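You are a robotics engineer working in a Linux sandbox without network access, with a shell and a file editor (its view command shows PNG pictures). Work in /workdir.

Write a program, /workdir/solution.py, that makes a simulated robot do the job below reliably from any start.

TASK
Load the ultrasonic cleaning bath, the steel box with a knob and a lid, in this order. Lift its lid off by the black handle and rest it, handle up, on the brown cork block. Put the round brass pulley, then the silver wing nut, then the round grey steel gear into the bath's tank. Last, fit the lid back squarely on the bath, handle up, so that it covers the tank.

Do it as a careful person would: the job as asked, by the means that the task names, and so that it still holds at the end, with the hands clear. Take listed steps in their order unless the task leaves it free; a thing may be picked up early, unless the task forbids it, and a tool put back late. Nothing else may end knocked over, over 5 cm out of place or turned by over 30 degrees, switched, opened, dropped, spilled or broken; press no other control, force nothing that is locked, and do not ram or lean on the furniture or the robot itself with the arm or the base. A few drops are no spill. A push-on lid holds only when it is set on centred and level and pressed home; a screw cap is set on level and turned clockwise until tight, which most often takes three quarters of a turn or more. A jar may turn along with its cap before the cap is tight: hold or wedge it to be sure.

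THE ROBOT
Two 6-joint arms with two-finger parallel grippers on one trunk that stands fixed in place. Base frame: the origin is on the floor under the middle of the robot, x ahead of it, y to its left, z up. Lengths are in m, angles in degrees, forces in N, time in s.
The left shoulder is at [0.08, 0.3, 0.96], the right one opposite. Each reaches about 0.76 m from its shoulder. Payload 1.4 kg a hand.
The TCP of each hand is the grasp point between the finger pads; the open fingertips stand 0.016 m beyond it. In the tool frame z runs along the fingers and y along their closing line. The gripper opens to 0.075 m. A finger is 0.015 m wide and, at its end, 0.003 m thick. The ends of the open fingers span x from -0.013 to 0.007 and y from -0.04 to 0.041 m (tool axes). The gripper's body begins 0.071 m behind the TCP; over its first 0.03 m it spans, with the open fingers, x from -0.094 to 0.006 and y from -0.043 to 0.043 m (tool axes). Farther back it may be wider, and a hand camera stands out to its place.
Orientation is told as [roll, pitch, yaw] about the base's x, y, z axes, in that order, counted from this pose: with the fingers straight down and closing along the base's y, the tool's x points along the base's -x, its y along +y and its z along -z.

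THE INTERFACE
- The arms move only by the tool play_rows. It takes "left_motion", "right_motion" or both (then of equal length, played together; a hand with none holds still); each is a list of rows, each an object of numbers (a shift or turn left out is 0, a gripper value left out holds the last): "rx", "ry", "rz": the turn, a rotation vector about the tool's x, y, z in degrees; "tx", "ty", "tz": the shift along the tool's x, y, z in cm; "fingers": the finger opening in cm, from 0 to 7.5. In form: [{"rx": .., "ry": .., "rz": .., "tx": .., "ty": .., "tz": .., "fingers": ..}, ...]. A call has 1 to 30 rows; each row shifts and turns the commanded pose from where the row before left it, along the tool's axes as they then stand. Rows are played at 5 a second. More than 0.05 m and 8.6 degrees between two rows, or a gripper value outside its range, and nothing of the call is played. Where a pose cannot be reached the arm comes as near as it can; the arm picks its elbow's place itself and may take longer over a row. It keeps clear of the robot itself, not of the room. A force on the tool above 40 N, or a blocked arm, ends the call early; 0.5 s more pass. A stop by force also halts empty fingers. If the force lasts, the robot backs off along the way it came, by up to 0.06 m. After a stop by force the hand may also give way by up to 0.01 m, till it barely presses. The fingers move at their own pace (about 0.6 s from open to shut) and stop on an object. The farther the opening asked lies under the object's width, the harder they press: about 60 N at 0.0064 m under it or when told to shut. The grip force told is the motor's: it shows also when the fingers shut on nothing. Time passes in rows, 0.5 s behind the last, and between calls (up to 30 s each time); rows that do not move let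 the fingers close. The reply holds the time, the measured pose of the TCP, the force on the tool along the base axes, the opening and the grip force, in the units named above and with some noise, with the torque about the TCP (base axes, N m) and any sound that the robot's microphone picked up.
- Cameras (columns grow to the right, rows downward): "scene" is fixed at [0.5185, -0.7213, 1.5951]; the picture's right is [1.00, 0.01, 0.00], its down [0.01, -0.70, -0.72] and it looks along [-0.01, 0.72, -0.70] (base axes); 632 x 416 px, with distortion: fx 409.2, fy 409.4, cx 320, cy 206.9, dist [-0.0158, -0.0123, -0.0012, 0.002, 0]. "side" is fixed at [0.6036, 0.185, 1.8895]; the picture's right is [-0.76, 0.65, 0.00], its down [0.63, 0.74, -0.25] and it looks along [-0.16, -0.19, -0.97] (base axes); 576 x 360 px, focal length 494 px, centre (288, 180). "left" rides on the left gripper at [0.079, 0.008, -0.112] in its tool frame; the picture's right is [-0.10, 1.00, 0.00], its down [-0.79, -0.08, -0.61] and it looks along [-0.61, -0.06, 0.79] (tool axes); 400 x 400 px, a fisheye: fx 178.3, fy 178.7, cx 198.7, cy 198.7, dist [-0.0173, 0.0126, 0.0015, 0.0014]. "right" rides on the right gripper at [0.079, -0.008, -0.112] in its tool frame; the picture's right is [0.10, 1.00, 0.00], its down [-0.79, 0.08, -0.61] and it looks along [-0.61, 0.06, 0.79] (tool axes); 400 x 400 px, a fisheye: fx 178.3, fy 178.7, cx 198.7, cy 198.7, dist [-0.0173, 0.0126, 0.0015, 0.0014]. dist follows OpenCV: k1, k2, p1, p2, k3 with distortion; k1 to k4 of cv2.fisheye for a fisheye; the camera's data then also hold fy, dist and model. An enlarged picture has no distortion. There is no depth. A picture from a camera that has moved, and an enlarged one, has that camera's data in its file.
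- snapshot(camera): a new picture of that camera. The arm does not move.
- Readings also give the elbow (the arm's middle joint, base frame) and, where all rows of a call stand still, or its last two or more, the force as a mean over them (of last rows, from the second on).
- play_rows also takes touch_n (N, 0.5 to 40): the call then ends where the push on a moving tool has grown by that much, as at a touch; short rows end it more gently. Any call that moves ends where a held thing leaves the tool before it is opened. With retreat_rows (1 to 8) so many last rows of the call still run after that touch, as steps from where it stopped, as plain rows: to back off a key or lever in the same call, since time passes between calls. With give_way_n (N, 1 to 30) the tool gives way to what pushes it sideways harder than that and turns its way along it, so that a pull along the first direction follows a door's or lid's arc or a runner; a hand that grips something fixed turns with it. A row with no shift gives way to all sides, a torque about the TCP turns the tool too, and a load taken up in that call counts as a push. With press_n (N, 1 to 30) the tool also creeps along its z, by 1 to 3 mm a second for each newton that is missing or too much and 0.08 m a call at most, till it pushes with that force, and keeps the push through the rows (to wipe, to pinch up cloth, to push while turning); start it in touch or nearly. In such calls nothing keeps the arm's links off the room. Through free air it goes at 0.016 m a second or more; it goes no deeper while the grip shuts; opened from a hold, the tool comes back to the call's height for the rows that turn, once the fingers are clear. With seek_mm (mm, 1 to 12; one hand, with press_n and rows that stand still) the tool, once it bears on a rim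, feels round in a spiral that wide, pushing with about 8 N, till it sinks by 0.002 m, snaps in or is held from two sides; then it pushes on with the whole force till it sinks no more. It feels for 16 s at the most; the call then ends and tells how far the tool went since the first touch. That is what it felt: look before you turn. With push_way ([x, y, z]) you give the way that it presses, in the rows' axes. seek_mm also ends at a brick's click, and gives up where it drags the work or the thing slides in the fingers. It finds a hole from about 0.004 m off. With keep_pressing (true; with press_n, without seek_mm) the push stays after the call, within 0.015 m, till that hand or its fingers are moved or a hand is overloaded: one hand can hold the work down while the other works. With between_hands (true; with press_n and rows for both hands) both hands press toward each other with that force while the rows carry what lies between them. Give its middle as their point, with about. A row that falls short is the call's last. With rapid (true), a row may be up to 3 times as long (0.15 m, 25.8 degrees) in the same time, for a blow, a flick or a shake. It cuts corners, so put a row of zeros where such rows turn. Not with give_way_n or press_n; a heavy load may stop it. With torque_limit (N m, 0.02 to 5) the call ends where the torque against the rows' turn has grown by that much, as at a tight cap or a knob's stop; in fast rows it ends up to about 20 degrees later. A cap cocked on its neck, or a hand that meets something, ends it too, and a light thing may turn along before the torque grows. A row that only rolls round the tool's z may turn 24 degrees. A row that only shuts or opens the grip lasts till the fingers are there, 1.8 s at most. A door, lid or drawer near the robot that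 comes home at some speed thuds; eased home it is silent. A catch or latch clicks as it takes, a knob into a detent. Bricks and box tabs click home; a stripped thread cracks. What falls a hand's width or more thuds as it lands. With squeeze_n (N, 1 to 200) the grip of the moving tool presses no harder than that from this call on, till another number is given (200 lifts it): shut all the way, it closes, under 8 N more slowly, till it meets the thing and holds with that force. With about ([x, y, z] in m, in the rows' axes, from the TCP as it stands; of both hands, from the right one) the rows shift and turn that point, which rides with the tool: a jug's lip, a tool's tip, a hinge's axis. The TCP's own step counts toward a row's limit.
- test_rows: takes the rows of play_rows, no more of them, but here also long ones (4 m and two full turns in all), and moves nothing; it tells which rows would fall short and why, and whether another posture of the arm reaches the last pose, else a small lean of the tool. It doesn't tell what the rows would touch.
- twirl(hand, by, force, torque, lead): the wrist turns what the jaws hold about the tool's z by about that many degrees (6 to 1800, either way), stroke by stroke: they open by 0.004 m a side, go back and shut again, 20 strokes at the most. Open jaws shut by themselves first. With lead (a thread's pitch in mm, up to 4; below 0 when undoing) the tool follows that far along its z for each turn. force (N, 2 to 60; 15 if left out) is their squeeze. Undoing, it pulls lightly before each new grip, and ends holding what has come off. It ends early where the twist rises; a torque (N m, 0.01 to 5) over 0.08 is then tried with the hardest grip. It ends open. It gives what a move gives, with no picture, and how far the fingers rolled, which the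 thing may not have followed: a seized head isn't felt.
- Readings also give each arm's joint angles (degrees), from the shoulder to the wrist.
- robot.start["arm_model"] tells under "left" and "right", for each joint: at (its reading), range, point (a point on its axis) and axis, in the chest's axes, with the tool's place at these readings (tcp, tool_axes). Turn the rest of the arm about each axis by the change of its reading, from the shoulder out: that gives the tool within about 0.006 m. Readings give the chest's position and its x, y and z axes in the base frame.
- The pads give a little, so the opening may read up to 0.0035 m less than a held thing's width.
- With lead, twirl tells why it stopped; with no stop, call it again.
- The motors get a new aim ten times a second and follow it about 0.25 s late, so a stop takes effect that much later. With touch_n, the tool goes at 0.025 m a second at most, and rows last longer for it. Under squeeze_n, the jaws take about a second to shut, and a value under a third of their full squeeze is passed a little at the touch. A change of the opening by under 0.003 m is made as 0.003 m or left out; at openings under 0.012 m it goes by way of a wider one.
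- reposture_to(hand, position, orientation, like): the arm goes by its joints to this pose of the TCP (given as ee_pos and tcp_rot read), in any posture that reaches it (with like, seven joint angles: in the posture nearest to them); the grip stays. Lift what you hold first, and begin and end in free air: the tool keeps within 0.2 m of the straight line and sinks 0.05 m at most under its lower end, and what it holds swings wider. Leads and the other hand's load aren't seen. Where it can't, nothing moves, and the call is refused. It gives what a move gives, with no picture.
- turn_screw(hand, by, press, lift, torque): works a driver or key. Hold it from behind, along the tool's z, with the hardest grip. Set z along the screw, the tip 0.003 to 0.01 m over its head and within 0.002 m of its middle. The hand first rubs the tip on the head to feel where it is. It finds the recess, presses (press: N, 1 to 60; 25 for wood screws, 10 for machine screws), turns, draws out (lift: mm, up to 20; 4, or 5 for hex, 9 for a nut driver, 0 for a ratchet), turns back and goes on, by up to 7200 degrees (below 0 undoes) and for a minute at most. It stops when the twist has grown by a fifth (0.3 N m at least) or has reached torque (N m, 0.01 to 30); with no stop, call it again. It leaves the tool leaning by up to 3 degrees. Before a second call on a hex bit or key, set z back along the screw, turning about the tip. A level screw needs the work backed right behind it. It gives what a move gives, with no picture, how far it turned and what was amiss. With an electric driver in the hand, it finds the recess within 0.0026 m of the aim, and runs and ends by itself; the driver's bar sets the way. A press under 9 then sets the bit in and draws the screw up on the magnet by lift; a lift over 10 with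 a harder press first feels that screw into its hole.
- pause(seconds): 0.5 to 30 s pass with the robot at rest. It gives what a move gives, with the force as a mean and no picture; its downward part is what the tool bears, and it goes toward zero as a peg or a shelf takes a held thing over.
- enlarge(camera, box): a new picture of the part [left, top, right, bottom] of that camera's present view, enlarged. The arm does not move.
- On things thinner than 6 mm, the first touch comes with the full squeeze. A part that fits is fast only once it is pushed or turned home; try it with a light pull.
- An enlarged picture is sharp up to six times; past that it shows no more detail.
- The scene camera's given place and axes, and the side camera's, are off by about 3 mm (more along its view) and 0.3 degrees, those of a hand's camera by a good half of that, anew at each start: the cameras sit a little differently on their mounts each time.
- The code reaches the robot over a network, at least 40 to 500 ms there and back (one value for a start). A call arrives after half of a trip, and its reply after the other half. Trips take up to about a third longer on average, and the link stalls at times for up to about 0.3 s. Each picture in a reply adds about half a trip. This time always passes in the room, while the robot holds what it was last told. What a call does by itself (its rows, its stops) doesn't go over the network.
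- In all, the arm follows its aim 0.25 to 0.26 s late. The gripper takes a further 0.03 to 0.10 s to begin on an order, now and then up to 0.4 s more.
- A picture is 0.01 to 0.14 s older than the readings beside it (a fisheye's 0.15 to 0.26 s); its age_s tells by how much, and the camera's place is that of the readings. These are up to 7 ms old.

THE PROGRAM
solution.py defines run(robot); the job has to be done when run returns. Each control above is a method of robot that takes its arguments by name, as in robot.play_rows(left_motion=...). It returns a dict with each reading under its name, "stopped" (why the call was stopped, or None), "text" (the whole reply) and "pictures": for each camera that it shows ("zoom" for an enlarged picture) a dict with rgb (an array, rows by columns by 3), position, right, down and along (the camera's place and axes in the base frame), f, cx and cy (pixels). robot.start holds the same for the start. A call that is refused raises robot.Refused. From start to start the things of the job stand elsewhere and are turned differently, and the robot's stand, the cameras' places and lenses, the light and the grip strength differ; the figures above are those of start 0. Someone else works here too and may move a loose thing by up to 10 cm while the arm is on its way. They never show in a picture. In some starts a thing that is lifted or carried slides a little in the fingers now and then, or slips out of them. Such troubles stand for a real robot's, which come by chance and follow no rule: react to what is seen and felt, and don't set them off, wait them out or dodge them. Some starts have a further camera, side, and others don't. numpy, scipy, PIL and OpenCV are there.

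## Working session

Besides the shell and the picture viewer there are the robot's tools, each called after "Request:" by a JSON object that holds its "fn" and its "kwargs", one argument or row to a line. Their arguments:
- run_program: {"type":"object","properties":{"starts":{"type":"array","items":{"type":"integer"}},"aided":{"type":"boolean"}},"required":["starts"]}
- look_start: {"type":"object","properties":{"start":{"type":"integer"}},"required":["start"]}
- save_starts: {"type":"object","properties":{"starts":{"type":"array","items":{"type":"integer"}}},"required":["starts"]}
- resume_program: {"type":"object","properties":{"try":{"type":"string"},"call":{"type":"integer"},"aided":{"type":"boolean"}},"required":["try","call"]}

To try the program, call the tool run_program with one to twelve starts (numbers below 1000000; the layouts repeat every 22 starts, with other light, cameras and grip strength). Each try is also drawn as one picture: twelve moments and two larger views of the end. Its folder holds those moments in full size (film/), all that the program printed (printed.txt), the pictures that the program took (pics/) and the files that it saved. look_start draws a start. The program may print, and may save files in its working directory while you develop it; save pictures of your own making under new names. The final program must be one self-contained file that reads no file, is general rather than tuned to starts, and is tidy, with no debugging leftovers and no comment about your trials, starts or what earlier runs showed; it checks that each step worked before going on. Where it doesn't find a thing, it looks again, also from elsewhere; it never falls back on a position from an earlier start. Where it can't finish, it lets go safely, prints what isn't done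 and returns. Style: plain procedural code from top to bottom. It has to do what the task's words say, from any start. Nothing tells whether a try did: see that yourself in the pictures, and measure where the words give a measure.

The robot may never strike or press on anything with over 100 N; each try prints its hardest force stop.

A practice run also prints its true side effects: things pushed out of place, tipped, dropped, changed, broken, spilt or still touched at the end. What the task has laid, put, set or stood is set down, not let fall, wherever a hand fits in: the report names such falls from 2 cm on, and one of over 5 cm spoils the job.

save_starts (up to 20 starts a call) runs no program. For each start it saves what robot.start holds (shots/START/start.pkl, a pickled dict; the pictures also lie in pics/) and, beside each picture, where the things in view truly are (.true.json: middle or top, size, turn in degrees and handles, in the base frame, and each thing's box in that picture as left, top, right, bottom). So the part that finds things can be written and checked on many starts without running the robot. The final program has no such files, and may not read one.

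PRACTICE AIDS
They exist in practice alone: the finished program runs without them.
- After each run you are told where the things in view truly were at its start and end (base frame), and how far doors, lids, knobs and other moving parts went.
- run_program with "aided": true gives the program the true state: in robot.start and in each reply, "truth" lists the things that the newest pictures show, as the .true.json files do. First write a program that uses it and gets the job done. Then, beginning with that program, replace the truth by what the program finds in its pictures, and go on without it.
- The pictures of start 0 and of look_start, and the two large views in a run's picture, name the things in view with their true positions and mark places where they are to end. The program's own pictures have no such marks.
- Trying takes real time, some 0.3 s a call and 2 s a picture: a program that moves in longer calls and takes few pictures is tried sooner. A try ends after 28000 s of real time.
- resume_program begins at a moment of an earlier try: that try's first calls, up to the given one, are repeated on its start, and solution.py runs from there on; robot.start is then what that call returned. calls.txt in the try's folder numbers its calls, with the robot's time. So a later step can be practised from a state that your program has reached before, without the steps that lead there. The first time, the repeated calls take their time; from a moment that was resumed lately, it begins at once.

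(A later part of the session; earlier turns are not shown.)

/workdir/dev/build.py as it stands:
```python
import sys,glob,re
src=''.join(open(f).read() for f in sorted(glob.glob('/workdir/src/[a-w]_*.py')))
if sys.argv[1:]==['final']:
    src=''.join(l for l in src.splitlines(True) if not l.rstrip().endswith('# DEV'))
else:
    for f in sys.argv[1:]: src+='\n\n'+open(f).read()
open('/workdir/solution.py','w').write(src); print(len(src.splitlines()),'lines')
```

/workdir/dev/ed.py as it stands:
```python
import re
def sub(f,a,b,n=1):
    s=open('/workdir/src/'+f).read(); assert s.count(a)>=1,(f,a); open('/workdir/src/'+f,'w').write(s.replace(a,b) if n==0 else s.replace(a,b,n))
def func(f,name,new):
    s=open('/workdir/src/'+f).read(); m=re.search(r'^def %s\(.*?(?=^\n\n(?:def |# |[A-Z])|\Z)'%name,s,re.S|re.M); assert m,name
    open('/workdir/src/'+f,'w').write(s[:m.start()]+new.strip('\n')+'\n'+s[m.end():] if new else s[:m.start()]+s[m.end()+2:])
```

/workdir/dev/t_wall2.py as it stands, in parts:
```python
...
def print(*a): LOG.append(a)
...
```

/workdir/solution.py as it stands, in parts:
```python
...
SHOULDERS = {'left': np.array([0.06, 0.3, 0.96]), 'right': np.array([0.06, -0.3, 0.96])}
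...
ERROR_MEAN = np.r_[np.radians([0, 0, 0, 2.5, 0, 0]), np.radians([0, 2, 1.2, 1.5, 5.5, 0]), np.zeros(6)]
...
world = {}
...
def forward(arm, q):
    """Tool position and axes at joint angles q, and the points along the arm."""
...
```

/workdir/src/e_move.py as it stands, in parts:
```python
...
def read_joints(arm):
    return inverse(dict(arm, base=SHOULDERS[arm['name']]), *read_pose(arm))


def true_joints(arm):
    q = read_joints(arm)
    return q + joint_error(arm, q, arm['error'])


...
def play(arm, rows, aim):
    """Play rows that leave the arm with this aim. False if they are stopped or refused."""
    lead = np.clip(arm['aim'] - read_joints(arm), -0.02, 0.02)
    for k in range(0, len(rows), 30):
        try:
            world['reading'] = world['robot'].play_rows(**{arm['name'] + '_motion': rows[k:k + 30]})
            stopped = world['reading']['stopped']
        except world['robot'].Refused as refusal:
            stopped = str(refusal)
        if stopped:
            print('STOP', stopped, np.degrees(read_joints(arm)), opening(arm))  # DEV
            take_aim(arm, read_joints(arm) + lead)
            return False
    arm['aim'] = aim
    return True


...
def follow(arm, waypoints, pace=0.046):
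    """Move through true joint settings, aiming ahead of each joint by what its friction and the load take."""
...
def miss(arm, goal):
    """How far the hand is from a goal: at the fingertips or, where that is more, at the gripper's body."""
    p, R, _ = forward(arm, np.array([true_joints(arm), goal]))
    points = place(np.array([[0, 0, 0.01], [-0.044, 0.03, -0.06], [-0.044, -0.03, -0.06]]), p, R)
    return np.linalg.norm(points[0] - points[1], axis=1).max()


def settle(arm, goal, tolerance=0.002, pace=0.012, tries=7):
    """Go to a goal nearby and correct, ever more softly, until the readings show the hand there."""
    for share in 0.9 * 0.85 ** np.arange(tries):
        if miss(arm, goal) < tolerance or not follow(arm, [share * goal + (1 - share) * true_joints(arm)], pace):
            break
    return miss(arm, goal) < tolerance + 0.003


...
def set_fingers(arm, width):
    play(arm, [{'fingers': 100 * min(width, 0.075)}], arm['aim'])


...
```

```bash
cd /workdir && cp -r src src_bak7 && python3 - <<'E'
exec(open('dev/ed.py').read())
sub('e_move.py',"""            stopped = world['reading']['stopped']
""","""            stopped = world['reading']['stopped'] or any('out of reach' in key for key in world['reading'])
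""")
sub('e_move.py','False if they are stopped or refused."""','False if they are stopped, refused or fall short."""')
E
grep -n -A22 "^def take_aim" src/e_move.py | head -5; grep -n -A18 "^def play" src/e_move.py; python3 dev/build.py final; cp solution.py dev/final_v5.py
cat > dev/tail_x.py <<'E'

np.set_printoptions(linewidth=220,suppress=True,precision=1,legacy='1.25')
def show(tag,arm):
    q=read_joints(arm); print(tag,world['reading']['time_s'],world['reading']['right_ee_pos'],'lead',np.degrees(arm['aim']-q),'dp',1000*(forward(arm,arm['aim'])[0]-forward(arm,q)[0]),[k for k in world['reading'] if 'reach' in k])
def run(robot):
    world.update(robot=robot, reading=robot.start, arms={})
    arm = dict(name='right', side=-1, base=SHOULDERS['right'], error=ERROR_MEAN, heading=np.zeros(6), calibrated=True)
    arm['aim']=read_joints(arm)+np.radians([0,-1.3,-0.5,-1,0,0])
    show('start',arm)
    set_fingers(arm,0.0448); show('opened',arm)
    t=true_joints(arm)-read_joints(arm)
    for q in ([29.3,58,47,12,60,-33],[29.5,53,49,11,62,-32],[30,48,52,10,64,-33]):
        q=np.radians(q)+t
        follow(arm,[q],0.015); show('up',arm); print(settle(arm,q,0.004,tries=2),round(1000*miss(arm,q),1)); show('settled',arm)
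E
cat dev/final_v5.py dev/tail_x.py > solution.py
```

```text
34:def take_aim(arm, aim):
35-    """Give the arm a known aim again, since a stop leaves it unknown."""
36-    p, R, _ = forward(dict(arm, base=SHOULDERS[arm['name']]), aim)
37-    angles = Rotation.from_matrix(R @ DOWN).as_euler('xyz', degrees=True)
38-    try:
47:def play(arm, rows, aim):
48-    """Play rows that leave the arm with this aim. False if they are stopped, refused or fall short."""
49-    lead = np.clip(arm['aim'] - read_joints(arm), -0.02, 0.02)
50-    for k in range(0, len(rows), 30):
51-        try:
52-            world['reading'] = world['robot'].play_rows(**{arm['name'] + '_motion': rows[k:k + 30]})
53-            stopped = world['reading']['stopped'] or any('out of reach' in key for key in world['reading'])
54-        except world['robot'].Refused as refusal:
55-            stopped = str(refusal)
56-        if stopped:
57-            print('STOP', stopped, np.degrees(read_joints(arm)), opening(arm))  # DEV
58-            take_aim(arm, read_joints(arm) + lead)
59-            return False
60-    arm['aim'] = aim
61-    return True
62-
63-
64-def aim_along(arm, aims, pace):
65-    """Lead the arm's aim through these joint settings, by about pace metres a row."""
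1379 lines
```

Request:
{"fn": "resume_program", "kwargs": {
  "try": "032_start278",
  "call": 256
}}

```text
start 278: the program ran to its end; ended at 573 s after 5 calls; force stops 0; side effects: none; picture: runs/042_start278/film.png
truly, at the start (base frame, m): bath lid middle [0.59, 0.01, 0.976], turned -90.0 degrees; sanding block middle [0.509, 0.331, 0.795], turned 47.0 degrees; brass pulley middle [0.69, -0.24, 0.79], turned 154.0 degrees; wing nut middle [0.478, -0.253, 0.79], turned 50.0 degrees; steel gear middle [0.576, -0.299, 0.789], turned -97.0 degrees; ultrasonic bath middle [0.602, 0.01, 0.87], turned -90.0 degrees; ultrasonic bath power button middle [0.512, -0.085, 0.806], slid to -0.0 (shut 0.0, open 0.002); ultrasonic bath timer knob middle [0.506, -0.024, 0.812], turned to 0.0 degrees (shut 0.0, open 270.0); large screwdriver middle [0.594, 0.593, 0.792], turned -112.0 degrees; bath plug middle [0.702, -0.144, 0.8], turned -85.0 degrees; t-handle key middle [0.645, 0.535, 0.784], turned -35.0 degrees; digital scale tare button middle [0.759, -0.28, 0.799], slid to -0.0 (shut 0.0, open 0.002); bath cord middle [0.696, -0.095, 0.794]; sheet offcut middle [0.746, 0.455, 0.781], turned -90.0 degrees; small screwdriver middle [0.589, 0.656, 0.786], turned -128.0 degrees; aluminium bar middle [0.795, 0.289, 0.791], turned 87.0 degrees
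truly, at the end (base frame, m): bath lid middle [0.512, 0.334, 0.826], turned -75.0 degrees; sanding block middle [0.509, 0.331, 0.795], turned 47.0 degrees; steel gear middle [0.648, 0.103, 0.859], turned -44.0 degrees; ultrasonic bath middle [0.602, 0.01, 0.87], turned -90.0 degrees; emery stick middle [0.741, 0.045, 0.785], turned 85.0 degrees; drill switch middle [0.889, 0.05, 0.972], turned to 0.0 degrees (shut 0.0, open 24.0); drill lever middle [0.886, 0.005, 1.043], turned to -0.0 degrees (shut 0.0, open 72.0); bath cord middle [0.696, -0.095, 0.794]; hand file middle [0.788, 0.036, 0.791], turned 94.0 degrees; drill quill middle [0.92, 0.05, 0.948], slid to -0.0 (shut 0.0, open 0.036); table clamp screw middle [0.857, 0.05, 0.816], turned to 0.0 degrees (shut 0.0, open 360.0); bath plug middle [0.701, -0.144, 0.8], turned -85.0 degrees; centre punch middle [0.834, 0.115, 0.783], turned -79.0 degrees; drill chuck middle [0.92, 0.05, 0.897], turned to 0.0 degrees (shut 0.0, open 360.0); brass bar middle [0.795, 0.246, 0.791], turned 86.0 degrees; bar tray middle [0.795, 0.247, 0.785], turned -90.0 degrees
truly, parts that move: ultrasonic bath power button slides from 0 (shut) to 2 (open) mm: -0 at the start, -0 to -0 on the way, -0 at the end; ultrasonic bath timer knob turns from 0 (shut) to 270 (open) degrees: 0 at the start, 0 to 0 on the way, 0 at the end; digital scale tare button slides from 0 (shut) to 2 (open) mm: -0 at the start, -0 to -0 on the way, -0 at the end; table clamp screw turns from 0 (shut) to 360 (open) degrees: 0 at the start, 0 to 0 on the way, 0 at the end; drill lever turns from 0 (shut) to 72 (open) degrees: -0 at the start, -0 to -0 on the way, -0 at the end; drill switch turns from 0 (shut) to 24 (open) degrees: 0 at the start, 0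 to 0 on the way, 0 at the end; drill quill slides from 0 (shut) to 36 (open) mm: -0 at the start, -0 to -0 on the way, -0 at the end; drill chuck turns from 0 (shut) to 360 (open) degrees: 0 at the start, 0 to 0 on the way, 0 at the end
start 563.4 [0.6179, 0.0868, 0.8989] lead [ 0.  -1.3 -0.5 -1.   0.   0. ] dp [ 4.7  2.6 21.7] []
opened 565.8 [0.6203, 0.0897, 0.9077] lead [-0.1 -1.1  0.2 -0.6  0.  -0. ] dp [ 2.3 -0.1 13. ] []
up 568.5 [0.6264, 0.088, 0.9583] lead [-0.1 -1.3 -0.2 -0.8  0.1 -0.3] dp [ 3.1 -0.4 19.2] []
True 1.8
settled 568.5 [0.6264, 0.088, 0.9583] lead [-0.1 -1.3 -0.2 -0.8  0.1 -0.3] dp [ 3.1 -0.4 19.2] []
up 570.7 [0.6251, 0.0866, 1.0038] lead [ 0.2 -1.2  0.1 -0.4  0.7  0.1] dp [-0.2  0.2 13.9] []
True 2.4
settled 570.7 [0.6251, 0.0866, 1.0038] lead [ 0.2 -1.2  0.1 -0.4  0.7  0.1] dp [-0.2  0.2 13.9] []
up 572.7 [0.6204, 0.0828, 1.0399] lead [ 0.1 -1.3  0.2  0.2  0.3 -0.4] dp [-1.8 -1.2 12.3] []
True 2.2
settled 572.7 [0.6204, 0.0828, 1.0399] lead [ 0.1 -1.3  0.2  0.2  0.3 -0.4] dp [-1.8 -1.2 12.3] []
```

```bash
cd /workdir && cp dev/final_v5.py solution.py; cat runs/042_start278/calls.txt | tail -12
```

```text
250 551.8 s play_rows
251 554.4 s play_rows
252 556.5 s play_rows
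253 558.1 s play_rows
254 559.7 s play_rows
255 561.4 s play_rows
256 563.4 s play_rows
257 565.0 s play_rows
258 565.8 s reposture_to
259 568.5 s play_rows
260 570.7 s play_rows
261 572.7 s play_rows
```

```bash
cd /workdir && python3 - <<'E'
exec(open('dev/ed.py').read())
sub('e_move.py','since a stop leaves it unknown.','since a stop or a row that falls short leaves it unknown.')
E
python3 dev/build.py final && python3 dev/lint.py; cp solution.py dev/final_v5.py; diff dev/final_v4.py dev/final_v5.py; grep -n "print(" solution.py
```

```text
1379 lines
unused top {'run'}
longest 134 0
no doc ['flip', 'read_joints', 'true_joints', 'opening', 'set_fingers', 'park', 'snapshot', 'pick_opening', 'tank_floor', 'go_straight', 'holds_handle', 'release_lid', 'carry_part', 'run']
431c431
<     """Give the arm a known aim again, since a stop leaves it unknown."""
---
>     """Give the arm a known aim again, since a stop or a row that falls short leaves it unknown."""
443c443
<     """Play rows that leave the arm with this aim. False if they are stopped or refused."""
---
>     """Play rows that leave the arm with this aim. False if they are stopped, refused or fall short."""
448c448
<             stopped = world['reading']['stopped']
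---
>             stopped = world['reading']['stopped'] or any('out of reach' in key for key in world['reading'])
1376:        print('Refused:', refusal)
1379:    print('Not done: ' + ', '.join(todo) if todo else 'Done.')
```

Request:
{"fn": "run_program", "kwargs": {
  "starts": [279,280,281,282,283,284,285,286,287,288,289]
}}

```text
start 279: the program ran to its end; ended at 591 s after 261 calls; force stops 0; side effects: none; picture: runs/043_start279/film.png
truly, at the start (base frame, m): bath lid middle [0.54, -0.04, 0.976], turned -90.0 degrees; sanding block middle [0.523, 0.247, 0.795], turned -93.0 degrees; brass pulley middle [0.64, -0.375, 0.79], turned -101.0 degrees; wing nut middle [0.424, -0.199, 0.79], turned -96.0 degrees; steel gear middle [0.459, -0.352, 0.789], turned -177.0 degrees; ultrasonic bath middle [0.552, -0.04, 0.87], turned -90.0 degrees; ultrasonic bath power button middle [0.462, -0.135, 0.806], slid to -0.0 (shut 0.0, open 0.002); ultrasonic bath timer knob middle [0.456, -0.074, 0.812], turned to 0.0 degrees (shut 0.0, open 270.0); large screwdriver middle [0.544, 0.543, 0.792], turned -112.0 degrees; bath plug middle [0.652, -0.194, 0.8], turned -85.0 degrees; t-handle key middle [0.595, 0.485, 0.784], turned -35.0 degrees; bath cord middle [0.646, -0.145, 0.794]; digital scale tare button middle [0.709, -0.33, 0.799], slid to -0.0 (shut 0.0, open 0.002); sheet offcut middle [0.696, 0.405, 0.781], turned -90.0 degrees; small screwdriver middle [0.539, 0.606, 0.786], turned -128.0 degrees; black lever middle [0.605, 0.552, 0.787], turned -162.0 degrees
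truly, at the end (base frame, m): bath lid middle [0.541, -0.04, 0.976], turned -89.0 degrees; sanding block middle [0.523, 0.247, 0.795], turned -93.0 degrees; brass pulley middle [0.574, -0.119, 0.85], turned -5.0 degrees; wing nut middle [0.561, -0.001, 0.85], turned -94.0 degrees; steel gear middle [0.567, 0.043, 0.849], turned -92.0 degrees; ultrasonic bath middle [0.552, -0.04, 0.87], turned -90.0 degrees; feed handwheel middle [0.462, 0.68, 0.815], turned to 0.0 degrees (shut 0.0, open 360.0); tailstock handwheel middle [0.526, 0.662, 0.883], turned to -0.0 degrees (shut 0.0, open 360.0); cross slide handwheel middle [0.384, 0.803, 0.827], turned to -0.0 degrees (shut 0.0, open 360.0); large screwdriver middle [0.544, 0.543, 0.792], turned -112.0 degrees; small screwdriver middle [0.539, 0.606, 0.786], turned -128.0 degrees; cross slide middle [0.472, 0.793, 0.849], slid to -0.0 (shut -0.022, open 0.009)
truly, parts that move: ultrasonic bath power button slides from 0 (shut) to 2 (open) mm: -0 at the start, -0 to -0 on the way, -0 at the end; ultrasonic bath timer knob turns from 0 (shut) to 270 (open) degrees: 0 at the start, 0 to 0 on the way, 0 at the end; digital scale tare button slides from 0 (shut) to 2 (open) mm: -0 at the start, -0 to -0 on the way, -0 at the end; feed handwheel turns from 0 (shut) to 360 (open) degrees: 0 at the start, 0 to 0 on the way, 0 at the end; tailstock handwheel turns from 0 (shut) to 360 (open) degrees: -0 at the start, -0 to -0 on the way, -0 at the end; cross slide handwheel turns from 0 (shut) to 360 (open) degrees: -0 at the start, -0 to -0 on the way, -0 at the end; cross slide slides from -22 (shut) to 9 (open) mm: -0 at the start, -0 to -0 on the way, -0 at the end; drill lever turns from 0 (shut) to 72 (open) degrees: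 -0 at the start, -0 to -0 on the way, -0 at the end
Done.

start 280: the program ran to its end; ended at 561 s after 260 calls; force stops 0; side effects: none; picture: runs/043_start280/film.png
truly, at the start (base frame, m): bath lid middle [0.54, -0.09, 0.976], turned -90.0 degrees; sanding block middle [0.457, 0.199, 0.795], turned 16.0 degrees; brass pulley middle [0.621, -0.494, 0.79], turned -59.0 degrees; wing nut middle [0.505, -0.285, 0.79], turned -71.0 degrees; steel gear middle [0.53, -0.442, 0.789], turned -16.0 degrees; ultrasonic bath middle [0.552, -0.09, 0.87], turned -90.0 degrees; ultrasonic bath power button middle [0.462, -0.185, 0.806], slid to -0.0 (shut 0.0, open 0.002); ultrasonic bath timer knob middle [0.456, -0.124, 0.812], turned to 0.0 degrees (shut 0.0, open 270.0); large screwdriver middle [0.544, 0.493, 0.792], turned -112.0 degrees; bath plug middle [0.652, -0.244, 0.8], turned -85.0 degrees; t-handle key middle [0.595, 0.435, 0.784], turned -35.0 degrees; bath cord middle [0.646, -0.195, 0.794]; small screwdriver middle [0.539, 0.556, 0.786], turned -128.0 degrees; black lever middle [0.605, 0.502, 0.787], turned -162.0 degrees; sheet offcut middle [0.696, 0.355, 0.781], turned -90.0 degrees; digital scale tare button middle [0.709, -0.38, 0.799], slid to -0.0 (shut 0.0, open 0.002)
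truly, at the end (base frame, m): bath lid middle [0.542, -0.089, 0.976], turned -90.0 degrees; sanding block middle [0.457, 0.199, 0.795], turned 16.0 degrees; brass pulley middle [0.559, -0.025, 0.85], turned -155.0 degrees; steel gear middle [0.56, -0.164, 0.849], turned 99.0 degrees; ultrasonic bath middle [0.552, -0.09, 0.87], turned -90.0 degrees; feed handwheel middle [0.462, 0.63, 0.815], turned to 0.0 degrees (shut 0.0, open 360.0); cross slide handwheel middle [0.384, 0.753, 0.827], turned to -0.0 degrees (shut 0.0, open 360.0); tailstock handwheel middle [0.526, 0.612, 0.883], turned to -0.0 degrees (shut 0.0, open 360.0); cross slide middle [0.472, 0.743, 0.849], slid to -0.0 (shut -0.022, open 0.009); large screwdriver middle [0.544, 0.493, 0.792], turned -112.0 degrees; lathe carriage middle [0.466, 0.753, 0.825], slid to 0.0 (shut -0.066, open 0.018); small screwdriver middle [0.539, 0.556, 0.786], turned -128.0 degrees; half-turned bar middle [0.526, 0.777, 0.885], turned 86.0 degrees
truly, parts that move: ultrasonic bath power button slides from 0 (shut) to 2 (open) mm: -0 at the start, -0 to -0 on the way, -0 at the end; ultrasonic bath timer knob turns from 0 (shut) to 270 (open) degrees: 0 at the start, 0 to 0 on the way, 0 at the end; digital scale tare button slides from 0 (shut) to 2 (open) mm: -0 at the start, -0 to -0 on the way, -0 at the end; feed handwheel turns from 0 (shut) to 360 (open) degrees: 0 at the start, 0 to 0 on the way, 0 at the end; cross slide handwheel turns from 0 (shut) to 360 (open) degrees: -0 at the start, -0 to -0 on the way, -0 at the end; tailstock handwheel turns from 0 (shut) to 360 (open) degrees: -0 at the start, -0 to -0 on the way, -0 at the end; cross slide slides from -22 (shut) to 9 (open) mm: -0 at the start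, -0 to -0 on the way, -0 at the end; lathe carriage slides from -66 (shut) to 18 (open) mm: 0 at the start, 0 to 0 on the way, 0 at the end
Done.

start 281: the program ran to its end; ended at 591 s after 263 calls; force stops 0; side effects: none; picture: runs/043_start281/film.png
truly, at the start (base frame, m): bath lid middle [0.59, 0.01, 0.976], turned -90.0 degrees; sanding block middle [0.562, 0.303, 0.795], turned -134.0 degrees; brass pulley middle [0.693, -0.209, 0.79], turned -165.0 degrees; wing nut middle [0.548, -0.309, 0.79], turned -52.0 degrees; steel gear middle [0.696, -0.313, 0.789], turned -15.0 degrees; ultrasonic bath middle [0.602, 0.01, 0.87], turned -90.0 degrees; ultrasonic bath power button middle [0.512, -0.085, 0.806], slid to -0.0 (shut 0.0, open 0.002); ultrasonic bath timer knob middle [0.506, -0.024, 0.812], turned to 0.0 degrees (shut 0.0, open 270.0); large screwdriver middle [0.594, 0.593, 0.792], turned -112.0 degrees; bath plug middle [0.702, -0.144, 0.8], turned -85.0 degrees; t-handle key middle [0.645, 0.535, 0.784], turned -35.0 degrees; digital scale tare button middle [0.759, -0.28, 0.799], slid to -0.0 (shut 0.0, open 0.002); bath cord middle [0.696, -0.095, 0.794]; sheet offcut middle [0.746, 0.455, 0.781], turned -90.0 degrees; small screwdriver middle [0.589, 0.656, 0.786], turned -128.0 degrees; black lever middle [0.655, 0.602, 0.787], turned -162.0 degrees
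truly, at the end (base frame, m): bath lid middle [0.596, 0.011, 0.976], turned -89.0 degrees; sanding block middle [0.562, 0.303, 0.795], turned -134.0 degrees; brass pulley middle [0.623, 0.087, 0.85], turned -98.0 degrees; wing nut middle [0.64, 0.025, 0.85], turned -92.0 degrees; steel gear middle [0.634, -0.077, 0.849], turned 68.0 degrees; ultrasonic bath middle [0.602, 0.01, 0.87], turned -90.0 degrees
truly, parts that move: ultrasonic bath power button slides from 0 (shut) to 2 (open) mm: -0 at the start, -0 to -0 on the way, -0 at the end; ultrasonic bath timer knob turns from 0 (shut) to 270 (open) degrees: 0 at the start, 0 to 0 on the way, 0 at the end; digital scale tare button slides from 0 (shut) to 2 (open) mm: -0 at the start, -0 to -0 on the way, -0 at the end; feed handwheel turns from 0 (shut) to 360 (open) degrees: 0 at the start, 0 to 0 on the way, 0 at the end; tailstock handwheel turns from 0 (shut) to 360 (open) degrees: -0 at the start, -0 to -0 on the way, -0 at the end; drill lever turns from 0 (shut) to 72 (open) degrees: -0 at the start, -0 to -0 on the way, -0 at the end; drill switch turns from 0 (shut) to 24 (open) degrees: 0 at the start, 0 to 0 on the way, 0 at the end; motor shaft turns from 0 (shut) to 360 (open) degrees: -0 at the start, -0 to -0 on the way, -0 at the end
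Done.

start 282: the program ran to its end; ended at 668 s after 271 calls; force stops 0; side effects: none; picture: runs/043_start282/film.png
truly, at the start (base frame, m): bath lid middle [0.54, -0.04, 0.976], turned -90.0 degrees; sanding block middle [0.462, 0.263, 0.795], turned 172.0 degrees; brass pulley middle [0.505, -0.345, 0.79], turned 58.0 degrees; wing nut middle [0.422, -0.147, 0.79], turned -158.0 degrees; steel gear middle [0.516, -0.265, 0.789], turned -1.0 degrees; ultrasonic bath middle [0.552, -0.04, 0.87], turned -90.0 degrees; ultrasonic bath power button middle [0.462, -0.135, 0.806], slid to -0.0 (shut 0.0, open 0.002); ultrasonic bath timer knob middle [0.456, -0.074, 0.812], turned to 0.0 degrees (shut 0.0, open 270.0); large screwdriver middle [0.544, 0.543, 0.792], turned -112.0 degrees; bath plug middle [0.652, -0.194, 0.8], turned -85.0 degrees; t-handle key middle [0.595, 0.485, 0.784], turned -35.0 degrees; bath cord middle [0.646, -0.145, 0.794]; digital scale tare button middle [0.709, -0.33, 0.799], slid to -0.0 (shut 0.0, open 0.002); sheet offcut middle [0.696, 0.405, 0.781], turned -90.0 degrees; small screwdriver middle [0.539, 0.606, 0.786], turned -128.0 degrees; black lever middle [0.605, 0.552, 0.787], turned -162.0 degrees
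truly, at the end (base frame, m): bath lid middle [0.541, -0.039, 0.976], turned -89.0 degrees; sanding block middle [0.463, 0.263, 0.795], turned 172.0 degrees; brass pulley middle [0.564, -0.116, 0.85], turned 178.0 degrees; steel gear middle [0.578, -0.084, 0.849], turned 121.0 degrees; ultrasonic bath middle [0.552, -0.04, 0.87], turned -90.0 degrees; feed handwheel middle [0.462, 0.68, 0.815], turned to 0.0 degrees (shut 0.0, open 360.0); tailstock handwheel middle [0.526, 0.662, 0.883], turned to -0.0 degrees (shut 0.0, open 360.0); cross slide handwheel middle [0.384, 0.803, 0.827], turned to -0.0 degrees (shut 0.0, open 360.0); large screwdriver middle [0.544, 0.543, 0.792], turned -112.0 degrees; small screwdriver middle [0.539, 0.606, 0.786], turned -128.0 degrees; cross slide middle [0.472, 0.793, 0.849], slid to -0.0 (shut -0.022, open 0.009); lathe carriage middle [0.466, 0.803, 0.825], slid to 0.0 (shut -0.066, open 0.018); paper strip middle [0.44, 0.814, 0.788], its own corners [[0.433, 0.928, 0.788], [0.433, 0.701, 0.788], [0.446, 0.701, 0.788], [0.446, 0.928, 0.788]], 100% lying open
truly, parts that move: ultrasonic bath power button slides from 0 (shut) to 2 (open) mm: -0 at the start, -0 to -0 on the way, -0 at the end; ultrasonic bath timer knob turns from 0 (shut) to 270 (open) degrees: 0 at the start, 0 to 0 on the way, 0 at the end; digital scale tare button slides from 0 (shut) to 2 (open) mm: -0 at the start, -0 to -0 on the way, -0 at the end; feed handwheel turns from 0 (shut) to 360 (open) degrees: 0 at the start, 0 to 0 on the way, 0 at the end; tailstock handwheel turns from 0 (shut) to 360 (open) degrees: -0 at the start, -0 to -0 on the way, -0 at the end; cross slide handwheel turns from 0 (shut) to 360 (open) degrees: -0 at the start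, -0 to -0 on the way, -0 at the end; cross slide slides from -22 (shut) to 9 (open) mm: -0 at the start, -0 to -0 on the way, -0 at the end; lathe carriage slides from -66 (shut) to 18 (open) mm: 0 at the start, 0 to 0 on the way, 0 at the end
Done.

start 283: the program ran to its end; ended at 583 s after 268 calls; force stops 0; side effects: none; picture: runs/043_start283/film.png
truly, at the start (base frame, m): bath lid middle [0.571, -0.018, 0.976], turned -87.0 degrees; sanding block middle [0.511, 0.286, 0.795], turned 11.0 degrees; brass pulley middle [0.576, -0.337, 0.79], turned -118.0 degrees; wing nut middle [0.479, -0.208, 0.79], turned 44.0 degrees; steel gear middle [0.574, -0.397, 0.789], turned -75.0 degrees; ultrasonic bath middle [0.583, -0.017, 0.87], turned -87.0 degrees; ultrasonic bath power button middle [0.498, -0.116, 0.806], slid to -0.0 (shut 0.0, open 0.002); ultrasonic bath timer knob middle [0.488, -0.056, 0.812], turned to 0.0 degrees (shut 0.0, open 270.0); large screwdriver middle [0.594, 0.543, 0.792], turned -112.0 degrees; bath plug middle [0.701, -0.2, 0.8], turned -93.0 degrees; t-handle key middle [0.645, 0.485, 0.784], turned -35.0 degrees; bath cord middle [0.678, -0.121, 0.807]; small screwdriver middle [0.589, 0.606, 0.786], turned -128.0 degrees; digital scale tare button middle [0.759, -0.33, 0.799], slid to -0.0 (shut 0.0, open 0.002); black lever middle [0.655, 0.552, 0.787], turned -162.0 degrees; sheet offcut middle [0.746, 0.405, 0.781], turned -90.0 degrees
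truly, at the end (base frame, m): bath lid middle [0.574, -0.02, 0.976], turned -87.0 degrees; sanding block middle [0.511, 0.286, 0.795], turned 11.0 degrees; brass pulley middle [0.613, -0.005, 0.85], turned 34.0 degrees; wing nut middle [0.598, 0.067, 0.85], turned 81.0 degrees; steel gear middle [0.617, -0.096, 0.849], turned 27.0 degrees; ultrasonic bath middle [0.583, -0.017, 0.87], turned -87.0 degrees; large screwdriver middle [0.594, 0.543, 0.792], turned -112.0 degrees
truly, parts that move: ultrasonic bath power button slides from 0 (shut) to 2 (open) mm: -0 at the start, -0 to -0 on the way, -0 at the end; ultrasonic bath timer knob turns from 0 (shut) to 270 (open) degrees: 0 at the start, 0 to 0 on the way, 0 at the end; digital scale tare button slides from 0 (shut) to 2 (open) mm: -0 at the start, -0 to -0 on the way, -0 at the end; feed handwheel turns from 0 (shut) to 360 (open) degrees: 0 at the start, 0 to 0 on the way, 0 at the end; tailstock handwheel turns from 0 (shut) to 360 (open) degrees: -0 at the start, -0 to -0 on the way, -0 at the end; drill lever turns from 0 (shut) to 72 (open) degrees: -0 at the start, -0 to -0 on the way, -0 at the end; drill switch turns from 0 (shut) to 24 (open) degrees: 0 at the start, 0 to 0 on the way, 0 at the end; motor shaft turns from 0 (shut) to 360 (open) degrees: -0 at the start, -0 to -0 on the way, -0 at the end
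Done.

start 284: the program ran to its end; ended at 611 s after 263 calls; force stops 0; side effects: none; picture: runs/043_start284/film.png
truly, at the start (base frame, m): bath lid middle [0.54, -0.09, 0.976], turned -90.0 degrees; sanding block middle [0.492, 0.238, 0.795], turned -144.0 degrees; brass pulley middle [0.573, -0.425, 0.79], turned 95.0 degrees; wing nut middle [0.524, -0.374, 0.79], turned 7.0 degrees; steel gear middle [0.424, -0.356, 0.789], turned 170.0 degrees; ultrasonic bath middle [0.552, -0.09, 0.87], turned -90.0 degrees; ultrasonic bath power button middle [0.462, -0.185, 0.806], slid to -0.0 (shut 0.0, open 0.002); ultrasonic bath timer knob middle [0.456, -0.124, 0.812], turned to 0.0 degrees (shut 0.0, open 270.0); large screwdriver middle [0.544, 0.493, 0.792], turned -112.0 degrees; t-handle key middle [0.595, 0.435, 0.784], turned -35.0 degrees; bath plug middle [0.652, -0.244, 0.8], turned -85.0 degrees; bath cord middle [0.646, -0.195, 0.794]; small screwdriver middle [0.539, 0.556, 0.786], turned -128.0 degrees; black lever middle [0.605, 0.502, 0.787], turned -162.0 degrees; sheet offcut middle [0.696, 0.355, 0.781], turned -90.0 degrees; tailstock handwheel middle [0.526, 0.612, 0.883], turned to -0.0 degrees (shut 0.0, open 360.0)
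truly, at the end (base frame, m): bath lid middle [0.542, -0.091, 0.976], turned -90.0 degrees; sanding block middle [0.492, 0.238, 0.795], turned -143.0 degrees; brass pulley middle [0.562, -0.058, 0.85], turned 20.0 degrees; steel gear middle [0.558, -0.006, 0.849], turned 123.0 degrees; ultrasonic bath middle [0.552, -0.09, 0.87], turned -90.0 degrees; feed handwheel middle [0.462, 0.63, 0.815], turned to 0.0 degrees (shut 0.0, open 360.0); large screwdriver middle [0.544, 0.493, 0.792], turned -112.0 degrees; small screwdriver middle [0.539, 0.556, 0.786], turned -128.0 degrees; paper strip middle [0.44, 0.764, 0.788], its own corners [[0.433, 0.878, 0.788], [0.433, 0.651, 0.788], [0.446, 0.651, 0.788], [0.446, 0.878, 0.788]], 100% lying open
truly, parts that move: ultrasonic bath power button slides from 0 (shut) to 2 (open) mm: -0 at the start, -0 to -0 on the way, -0 at the end; ultrasonic bath timer knob turns from 0 (shut) to 270 (open) degrees: 0 at the start, 0 to 0 on the way, 0 at the end; tailstock handwheel turns from 0 (shut) to 360 (open) degrees: -0 at the start, -0 to -0 on the way, -0 at the end; digital scale tare button slides from 0 (shut) to 2 (open) mm: -0 at the start, -0 to -0 on the way, -0 at the end; feed handwheel turns from 0 (shut) to 360 (open) degrees: 0 at the start, 0 to 0 on the way, 0 at the end; cross slide slides from -22 (shut) to 9 (open) mm: -0 at the start, -0 to -0 on the way, -0 at the end; lathe carriage slides from -66 (shut) to 18 (open) mm: 0 at the start, 0 to 0 on the way, 0 at the end; drill lever turns from 0 (shut) to 72 (open) degrees: -0 at the start, -0 to -0 on the way, -0 at the end
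Done.

start 285: the program ran to its end; ended at 578 s after 249 calls; force stops 0; side effects: none; picture: runs/043_start285/film.png
truly, at the start (base frame, m): bath lid middle [0.54, -0.04, 0.976], turned -90.0 degrees; sanding block middle [0.464, 0.165, 0.795], turned -91.0 degrees; brass pulley middle [0.612, -0.366, 0.79], turned 33.0 degrees; wing nut middle [0.441, -0.383, 0.79], turned 179.0 degrees; steel gear middle [0.427, -0.285, 0.789], turned -87.0 degrees; ultrasonic bath middle [0.552, -0.04, 0.87], turned -90.0 degrees; ultrasonic bath power button middle [0.462, -0.135, 0.806], slid to -0.0 (shut 0.0, open 0.002); ultrasonic bath timer knob middle [0.456, -0.074, 0.812], turned to 0.0 degrees (shut 0.0, open 270.0); large screwdriver middle [0.544, 0.543, 0.792], turned -112.0 degrees; bath plug middle [0.652, -0.194, 0.8], turned -85.0 degrees; t-handle key middle [0.595, 0.485, 0.784], turned -35.0 degrees; bath cord middle [0.646, -0.145, 0.794]; digital scale tare button middle [0.709, -0.33, 0.799], slid to -0.0 (shut 0.0, open 0.002); sheet offcut middle [0.696, 0.405, 0.781], turned -90.0 degrees; small screwdriver middle [0.539, 0.606, 0.786], turned -128.0 degrees; black lever middle [0.605, 0.552, 0.787], turned -162.0 degrees
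truly, at the end (base frame, m): bath lid middle [0.545, -0.043, 0.976], turned -91.0 degrees; sanding block middle [0.464, 0.165, 0.795], turned -91.0 degrees; brass pulley middle [0.577, -0.118, 0.85], turned 123.0 degrees; steel gear middle [0.559, -0.009, 0.849], turned -123.0 degrees; ultrasonic bath middle [0.552, -0.04, 0.87], turned -90.0 degrees; large screwdriver middle [0.544, 0.543, 0.792], turned -112.0 degrees; small screwdriver middle [0.539, 0.606, 0.786], turned -128.0 degrees
truly, parts that move: ultrasonic bath power button slides from 0 (shut) to 2 (open) mm: -0 at the start, -0 to -0 on the way, -0 at the end; ultrasonic bath timer knob turns from 0 (shut) to 270 (open) degrees: 0 at the start, 0 to 0 on the way, 0 at the end; digital scale tare button slides from 0 (shut) to 2 (open) mm: -0 at the start, -0 to -0 on the way, -0 at the end; feed handwheel turns from 0 (shut) to 360 (open) degrees: 0 at the start, 0 to 0 on the way, 0 at the end; tailstock handwheel turns from 0 (shut) to 360 (open) degrees: -0 at the start, -0 to -0 on the way, -0 at the end; drill lever turns from 0 (shut) to 72 (open) degrees: -0 at the start, -0 to -0 on the way, -0 at the end; drill switch turns from 0 (shut) to 24 (open) degrees: 0 at the start, 0 to 0 on the way, 0 at the end; drill quill slides from 0 (shut) to 36 (open) mm: -0 at the start, -0 to -0 on the way, -0 at the end
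Done.

start 286: the program ran to its end; ended at 627 s after 284 calls; force stops 0; side effects: none; picture: runs/043_start286/film.png
truly, at the start (base frame, m): bath lid middle [0.59, 0.01, 0.976], turned -90.0 degrees; sanding block middle [0.541, 0.22, 0.795], turned -99.0 degrees; brass pulley middle [0.63, -0.264, 0.79], turned 68.0 degrees; wing nut middle [0.533, -0.197, 0.79], turned -122.0 degrees; steel gear middle [0.606, -0.343, 0.789], turned -12.0 degrees; ultrasonic bath middle [0.602, 0.01, 0.87], turned -90.0 degrees; ultrasonic bath power button middle [0.512, -0.085, 0.806], slid to -0.0 (shut 0.0, open 0.002); ultrasonic bath timer knob middle [0.506, -0.024, 0.812], turned to 0.0 degrees (shut 0.0, open 270.0); large screwdriver middle [0.594, 0.593, 0.792], turned -112.0 degrees; bath plug middle [0.702, -0.144, 0.8], turned -85.0 degrees; t-handle key middle [0.645, 0.535, 0.784], turned -35.0 degrees; digital scale tare button middle [0.759, -0.28, 0.799], slid to -0.0 (shut 0.0, open 0.002); bath cord middle [0.696, -0.095, 0.794]; sheet offcut middle [0.746, 0.455, 0.781], turned -90.0 degrees; small screwdriver middle [0.589, 0.656, 0.786], turned -128.0 degrees; aluminium bar middle [0.795, 0.289, 0.791], turned 87.0 degrees
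truly, at the end (base frame, m): bath lid middle [0.593, 0.011, 0.976], turned -89.0 degrees; sanding block middle [0.541, 0.22, 0.795], turned -99.0 degrees; brass pulley middle [0.625, 0.094, 0.85], turned 145.0 degrees; wing nut middle [0.637, 0.017, 0.851], turned 111.0 degrees; steel gear middle [0.632, -0.073, 0.849], turned 76.0 degrees; ultrasonic bath middle [0.602, 0.01, 0.87], turned -90.0 degrees
truly, parts that move: ultrasonic bath power button slides from 0 (shut) to 2 (open) mm: -0 at the start, -0 to -0 on the way, -0 at the end; ultrasonic bath timer knob turns from 0 (shut) to 270 (open) degrees: 0 at the start, 0 to 0 on the way, 0 at the end; digital scale tare button slides from 0 (shut) to 2 (open) mm: -0 at the start, -0 to -0 on the way, -0 at the end; feed handwheel turns from 0 (shut) to 360 (open) degrees: 0 at the start, 0 to 0 on the way, 0 at the end; tailstock handwheel turns from 0 (shut) to 360 (open) degrees: -0 at the start, -0 to -0 on the way, -0 at the end; drill lever turns from 0 (shut) to 72 (open) degrees: -0 at the start, -0 to -0 on the way, -0 at the end; drill switch turns from 0 (shut) to 24 (open) degrees: 0 at the start, 0 to 0 on the way, 0 at the end; drill quill slides from 0 (shut) to 36 (open) mm: -0 at the start, -0 to -0 on the way, -0 at the end
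Done.

start 287: the program ran to its end; ended at 633 s after 274 calls; force stops 0; side effects: none; picture: runs/043_start287/film.png
truly, at the start (base frame, m): bath lid middle [0.54, 0.01, 0.976], turned -90.0 degrees; sanding block middle [0.508, 0.255, 0.795], turned 136.0 degrees; brass pulley middle [0.551, -0.342, 0.79], turned -29.0 degrees; wing nut middle [0.54, -0.291, 0.79], turned -143.0 degrees; steel gear middle [0.617, -0.321, 0.789], turned 79.0 degrees; ultrasonic bath middle [0.552, 0.01, 0.87], turned -90.0 degrees; ultrasonic bath power button middle [0.462, -0.085, 0.806], slid to -0.0 (shut 0.0, open 0.002); ultrasonic bath timer knob middle [0.456, -0.024, 0.812], turned to 0.0 degrees (shut 0.0, open 270.0); large screwdriver middle [0.544, 0.593, 0.792], turned -112.0 degrees; bath plug middle [0.652, -0.144, 0.8], turned -85.0 degrees; digital scale tare button middle [0.709, -0.28, 0.799], slid to -0.0 (shut 0.0, open 0.002); t-handle key middle [0.595, 0.535, 0.784], turned -35.0 degrees; bath cord middle [0.646, -0.095, 0.794]; sheet offcut middle [0.696, 0.455, 0.781], turned -90.0 degrees; aluminium bar middle [0.745, 0.289, 0.791], turned 87.0 degrees; brass bar middle [0.745, 0.246, 0.791], turned 86.0 degrees
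truly, at the end (base frame, m): bath lid middle [0.545, 0.008, 0.976], turned -90.0 degrees; sanding block middle [0.509, 0.255, 0.795], turned 136.0 degrees; brass pulley middle [0.574, -0.071, 0.85], turned 122.0 degrees; wing nut middle [0.569, 0.098, 0.85], turned -97.0 degrees; steel gear middle [0.568, -0.032, 0.849], turned -172.0 degrees; ultrasonic bath middle [0.552, 0.01, 0.87], turned -90.0 degrees; feed handwheel middle [0.462, 0.73, 0.815], turned to 0.0 degrees (shut 0.0, open 360.0); tailstock handwheel middle [0.526, 0.712, 0.883], turned to -0.0 degrees (shut 0.0, open 360.0); large screwdriver middle [0.544, 0.593, 0.792], turned -112.0 degrees; small screwdriver middle [0.539, 0.656, 0.786], turned -128.0 degrees; cross slide handwheel middle [0.384, 0.853, 0.827], turned to -0.0 degrees (shut 0.0, open 360.0)
truly, parts that move: ultrasonic bath power button slides from 0 (shut) to 2 (open) mm: -0 at the start, -0 to -0 on the way, -0 at the end; ultrasonic bath timer knob turns from 0 (shut) to 270 (open) degrees: 0 at the start, 0 to 0 on the way, 0 at the end; digital scale tare button slides from 0 (shut) to 2 (open) mm: -0 at the start, -0 to -0 on the way, -0 at the end; feed handwheel turns from 0 (shut) to 360 (open) degrees: 0 at the start, 0 to 0 on the way, 0 at the end; tailstock handwheel turns from 0 (shut) to 360 (open) degrees: -0 at the start, -0 to -0 on the way, -0 at the end; cross slide handwheel turns from 0 (shut) to 360 (open) degrees: -0 at the start, -0 to -0 on the way, -0 at the end; drill lever turns from 0 (shut) to 72 (open) degrees: -0 at the start, -0 to -0 on the way, -0 at the end; drill switch turns from 0 (shut) to 24 (open) degrees: 0 at the start, 0 to 0 on the way, 0 at the end
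Done.

start 288: the program ran to its end; ended at 605 s after 254 calls; force stops 0; side effects: none; picture: runs/043_start288/film.png
truly, at the start (base frame, m): bath lid middle [0.523, -0.03, 0.976], turned -104.0 degrees; sanding block middle [0.47, 0.201, 0.795], turned 27.0 degrees; brass pulley middle [0.64, -0.331, 0.79], turned 153.0 degrees; wing nut middle [0.499, -0.375, 0.79], turned -168.0 degrees; steel gear middle [0.471, -0.218, 0.789], turned -95.0 degrees; ultrasonic bath middle [0.535, -0.033, 0.87], turned -104.0 degrees; ultrasonic bath power button middle [0.424, -0.102, 0.806], slid to -0.0 (shut 0.0, open 0.002); large screwdriver middle [0.544, 0.493, 0.792], turned -112.0 degrees; bath cord middle [0.61, -0.167, 0.799]; bath plug middle [0.648, -0.25, 0.8], turned -93.0 degrees; ultrasonic bath timer knob middle [0.433, -0.042, 0.812], turned to 0.0 degrees (shut 0.0, open 270.0); t-handle key middle [0.595, 0.435, 0.784], turned -35.0 degrees; small screwdriver middle [0.539, 0.556, 0.786], turned -128.0 degrees; black lever middle [0.605, 0.502, 0.787], turned -162.0 degrees; sheet offcut middle [0.696, 0.355, 0.781], turned -90.0 degrees; digital scale tare button middle [0.709, -0.38, 0.799], slid to -0.0 (shut 0.0, open 0.002)
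truly, at the end (base frame, m): bath lid middle [0.524, -0.033, 0.976], turned -104.0 degrees; sanding block middle [0.471, 0.201, 0.795], turned 27.0 degrees; brass pulley middle [0.525, -0.105, 0.85], turned -135.0 degrees; wing nut middle [0.558, 0.049, 0.85], turned -99.0 degrees; steel gear middle [0.531, -0.073, 0.856], turned -92.0 degrees; ultrasonic bath middle [0.535, -0.033, 0.87], turned -104.0 degrees; feed handwheel middle [0.462, 0.63, 0.815], turned to 0.0 degrees (shut 0.0, open 360.0); cross slide handwheel middle [0.384, 0.753, 0.827], turned to -0.0 degrees (shut 0.0, open 360.0); tailstock handwheel middle [0.526, 0.612, 0.883], turned to -0.0 degrees (shut 0.0, open 360.0); cross slide middle [0.472, 0.743, 0.849], slid to -0.0 (shut -0.022, open 0.009); large screwdriver middle [0.544, 0.493, 0.792], turned -112.0 degrees; small screwdriver middle [0.539, 0.556, 0.786], turned -128.0 degrees; paper strip middle [0.44, 0.764, 0.788], its own corners [[0.433, 0.878, 0.788], [0.433, 0.651, 0.788], [0.446, 0.651, 0.788], [0.446, 0.878, 0.788]], 100% lying open; half-turned bar middle [0.526, 0.777, 0.885], turned 86.0 degrees
truly, parts that move: ultrasonic bath power button slides from 0 (shut) to 2 (open) mm: -0 at the start, -0 to -0 on the way, -0 at the end; ultrasonic bath timer knob turns from 0 (shut) to 270 (open) degrees: 0 at the start, 0 to 0 on the way, 0 at the end; digital scale tare button slides from 0 (shut) to 2 (open) mm: -0 at the start, -0 to -0 on the way, -0 at the end; feed handwheel turns from 0 (shut) to 360 (open) degrees: 0 at the start, 0 to 0 on the way, 0 at the end; cross slide handwheel turns from 0 (shut) to 360 (open) degrees: -0 at the start, -0 to -0 on the way, -0 at the end; tailstock handwheel turns from 0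 (shut) to 360 (open) degrees: -0 at the start, -0 to -0 on the way, -0 at the end; cross slide slides from -22 (shut) to 9 (open) mm: -0 at the start, -0 to -0 on the way, -0 at the end; drill lever turns from 0 (shut) to 72 (open) degrees: -0 at the start, -0 to -0 on the way, -0 at the end
Done.

start 289: the program ran to its end; ended at 668 s after 293 calls; force stops 0; side effects: none; picture: runs/043_start289/film.png
truly, at the start (base frame, m): bath lid middle [0.54, -0.04, 0.976], turned -90.0 degrees; sanding block middle [0.495, 0.188, 0.795], turned -79.0 degrees; brass pulley middle [0.552, -0.378, 0.79], turned 32.0 degrees; wing nut middle [0.493, -0.28, 0.79], turned -11.0 degrees; steel gear middle [0.484, -0.378, 0.789], turned 103.0 degrees; ultrasonic bath middle [0.552, -0.04, 0.87], turned -90.0 degrees; ultrasonic bath power button middle [0.462, -0.135, 0.806], slid to -0.0 (shut 0.0, open 0.002); ultrasonic bath timer knob middle [0.456, -0.074, 0.812], turned to 0.0 degrees (shut 0.0, open 270.0); large screwdriver middle [0.544, 0.543, 0.792], turned -112.0 degrees; bath plug middle [0.652, -0.194, 0.8], turned -85.0 degrees; t-handle key middle [0.595, 0.485, 0.784], turned -35.0 degrees; bath cord middle [0.646, -0.145, 0.794]; digital scale tare button middle [0.709, -0.33, 0.799], slid to -0.0 (shut 0.0, open 0.002); sheet offcut middle [0.696, 0.405, 0.781], turned -90.0 degrees; small screwdriver middle [0.539, 0.606, 0.786], turned -128.0 degrees; black lever middle [0.605, 0.552, 0.787], turned -162.0 degrees
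truly, at the end (base frame, m): bath lid middle [0.544, -0.04, 0.976], turned -91.0 degrees; sanding block middle [0.495, 0.188, 0.795], turned -79.0 degrees; brass pulley middle [0.563, -0.112, 0.85], turned 96.0 degrees; steel gear middle [0.556, 0.044, 0.849], turned -168.0 degrees; ultrasonic bath middle [0.552, -0.04, 0.87], turned -90.0 degrees; feed handwheel middle [0.462, 0.68, 0.815], turned to 0.0 degrees (shut 0.0, open 360.0); tailstock handwheel middle [0.526, 0.662, 0.883], turned to -0.0 degrees (shut 0.0, open 360.0); large screwdriver middle [0.544, 0.543, 0.792], turned -112.0 degrees; cross slide handwheel middle [0.384, 0.803, 0.827], turned to -0.0 degrees (shut 0.0, open 360.0); small screwdriver middle [0.539, 0.606, 0.786], turned -128.0 degrees; live centre middle [0.526, 0.756, 0.885], turned to 0.0 degrees (shut 0.0, open 360.0); cross slide middle [0.472, 0.793, 0.849], slid to -0.0 (shut -0.022, open 0.009); lathe carriage middle [0.466, 0.803, 0.825], slid to 0.0 (shut -0.066, open 0.018); paper strip middle [0.44, 0.814, 0.788], its own corners [[0.433, 0.928, 0.788], [0.433, 0.701, 0.788], [0.446, 0.701, 0.788], [0.446, 0.928, 0.788]], 100% lying open; black lever middle [0.605, 0.552, 0.787], turned -162.0 degrees
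truly, parts that move: ultrasonic bath power button slides from 0 (shut) to 2 (open) mm: -0 at the start, -0 to -0 on the way, -0 at the end; ultrasonic bath timer knob turns from 0 (shut) to 270 (open) degrees: 0 at the start, 0 to 0 on the way, 0 at the end; digital scale tare button slides from 0 (shut) to 2 (open) mm: -0 at the start, -0 to -0 on the way, -0 at the end; feed handwheel turns from 0 (shut) to 360 (open) degrees: 0 at the start, 0 to 0 on the way, 0 at the end; tailstock handwheel turns from 0 (shut) to 360 (open) degrees: -0 at the start, -0 to -0 on the way, -0 at the end; cross slide handwheel turns from 0 (shut) to 360 (open) degrees: -0 at the start, -0 to -0 on the way, -0 at the end; live centre turns from 0 (shut) to 360 (open) degrees: 0 at the start, 0 to 0 on the way, 0 at the end; cross slide slides from -22 (shut) to 9 (open) mm: -0 at the start, -0 to -0 on the way, -0 at the end
Done.
```

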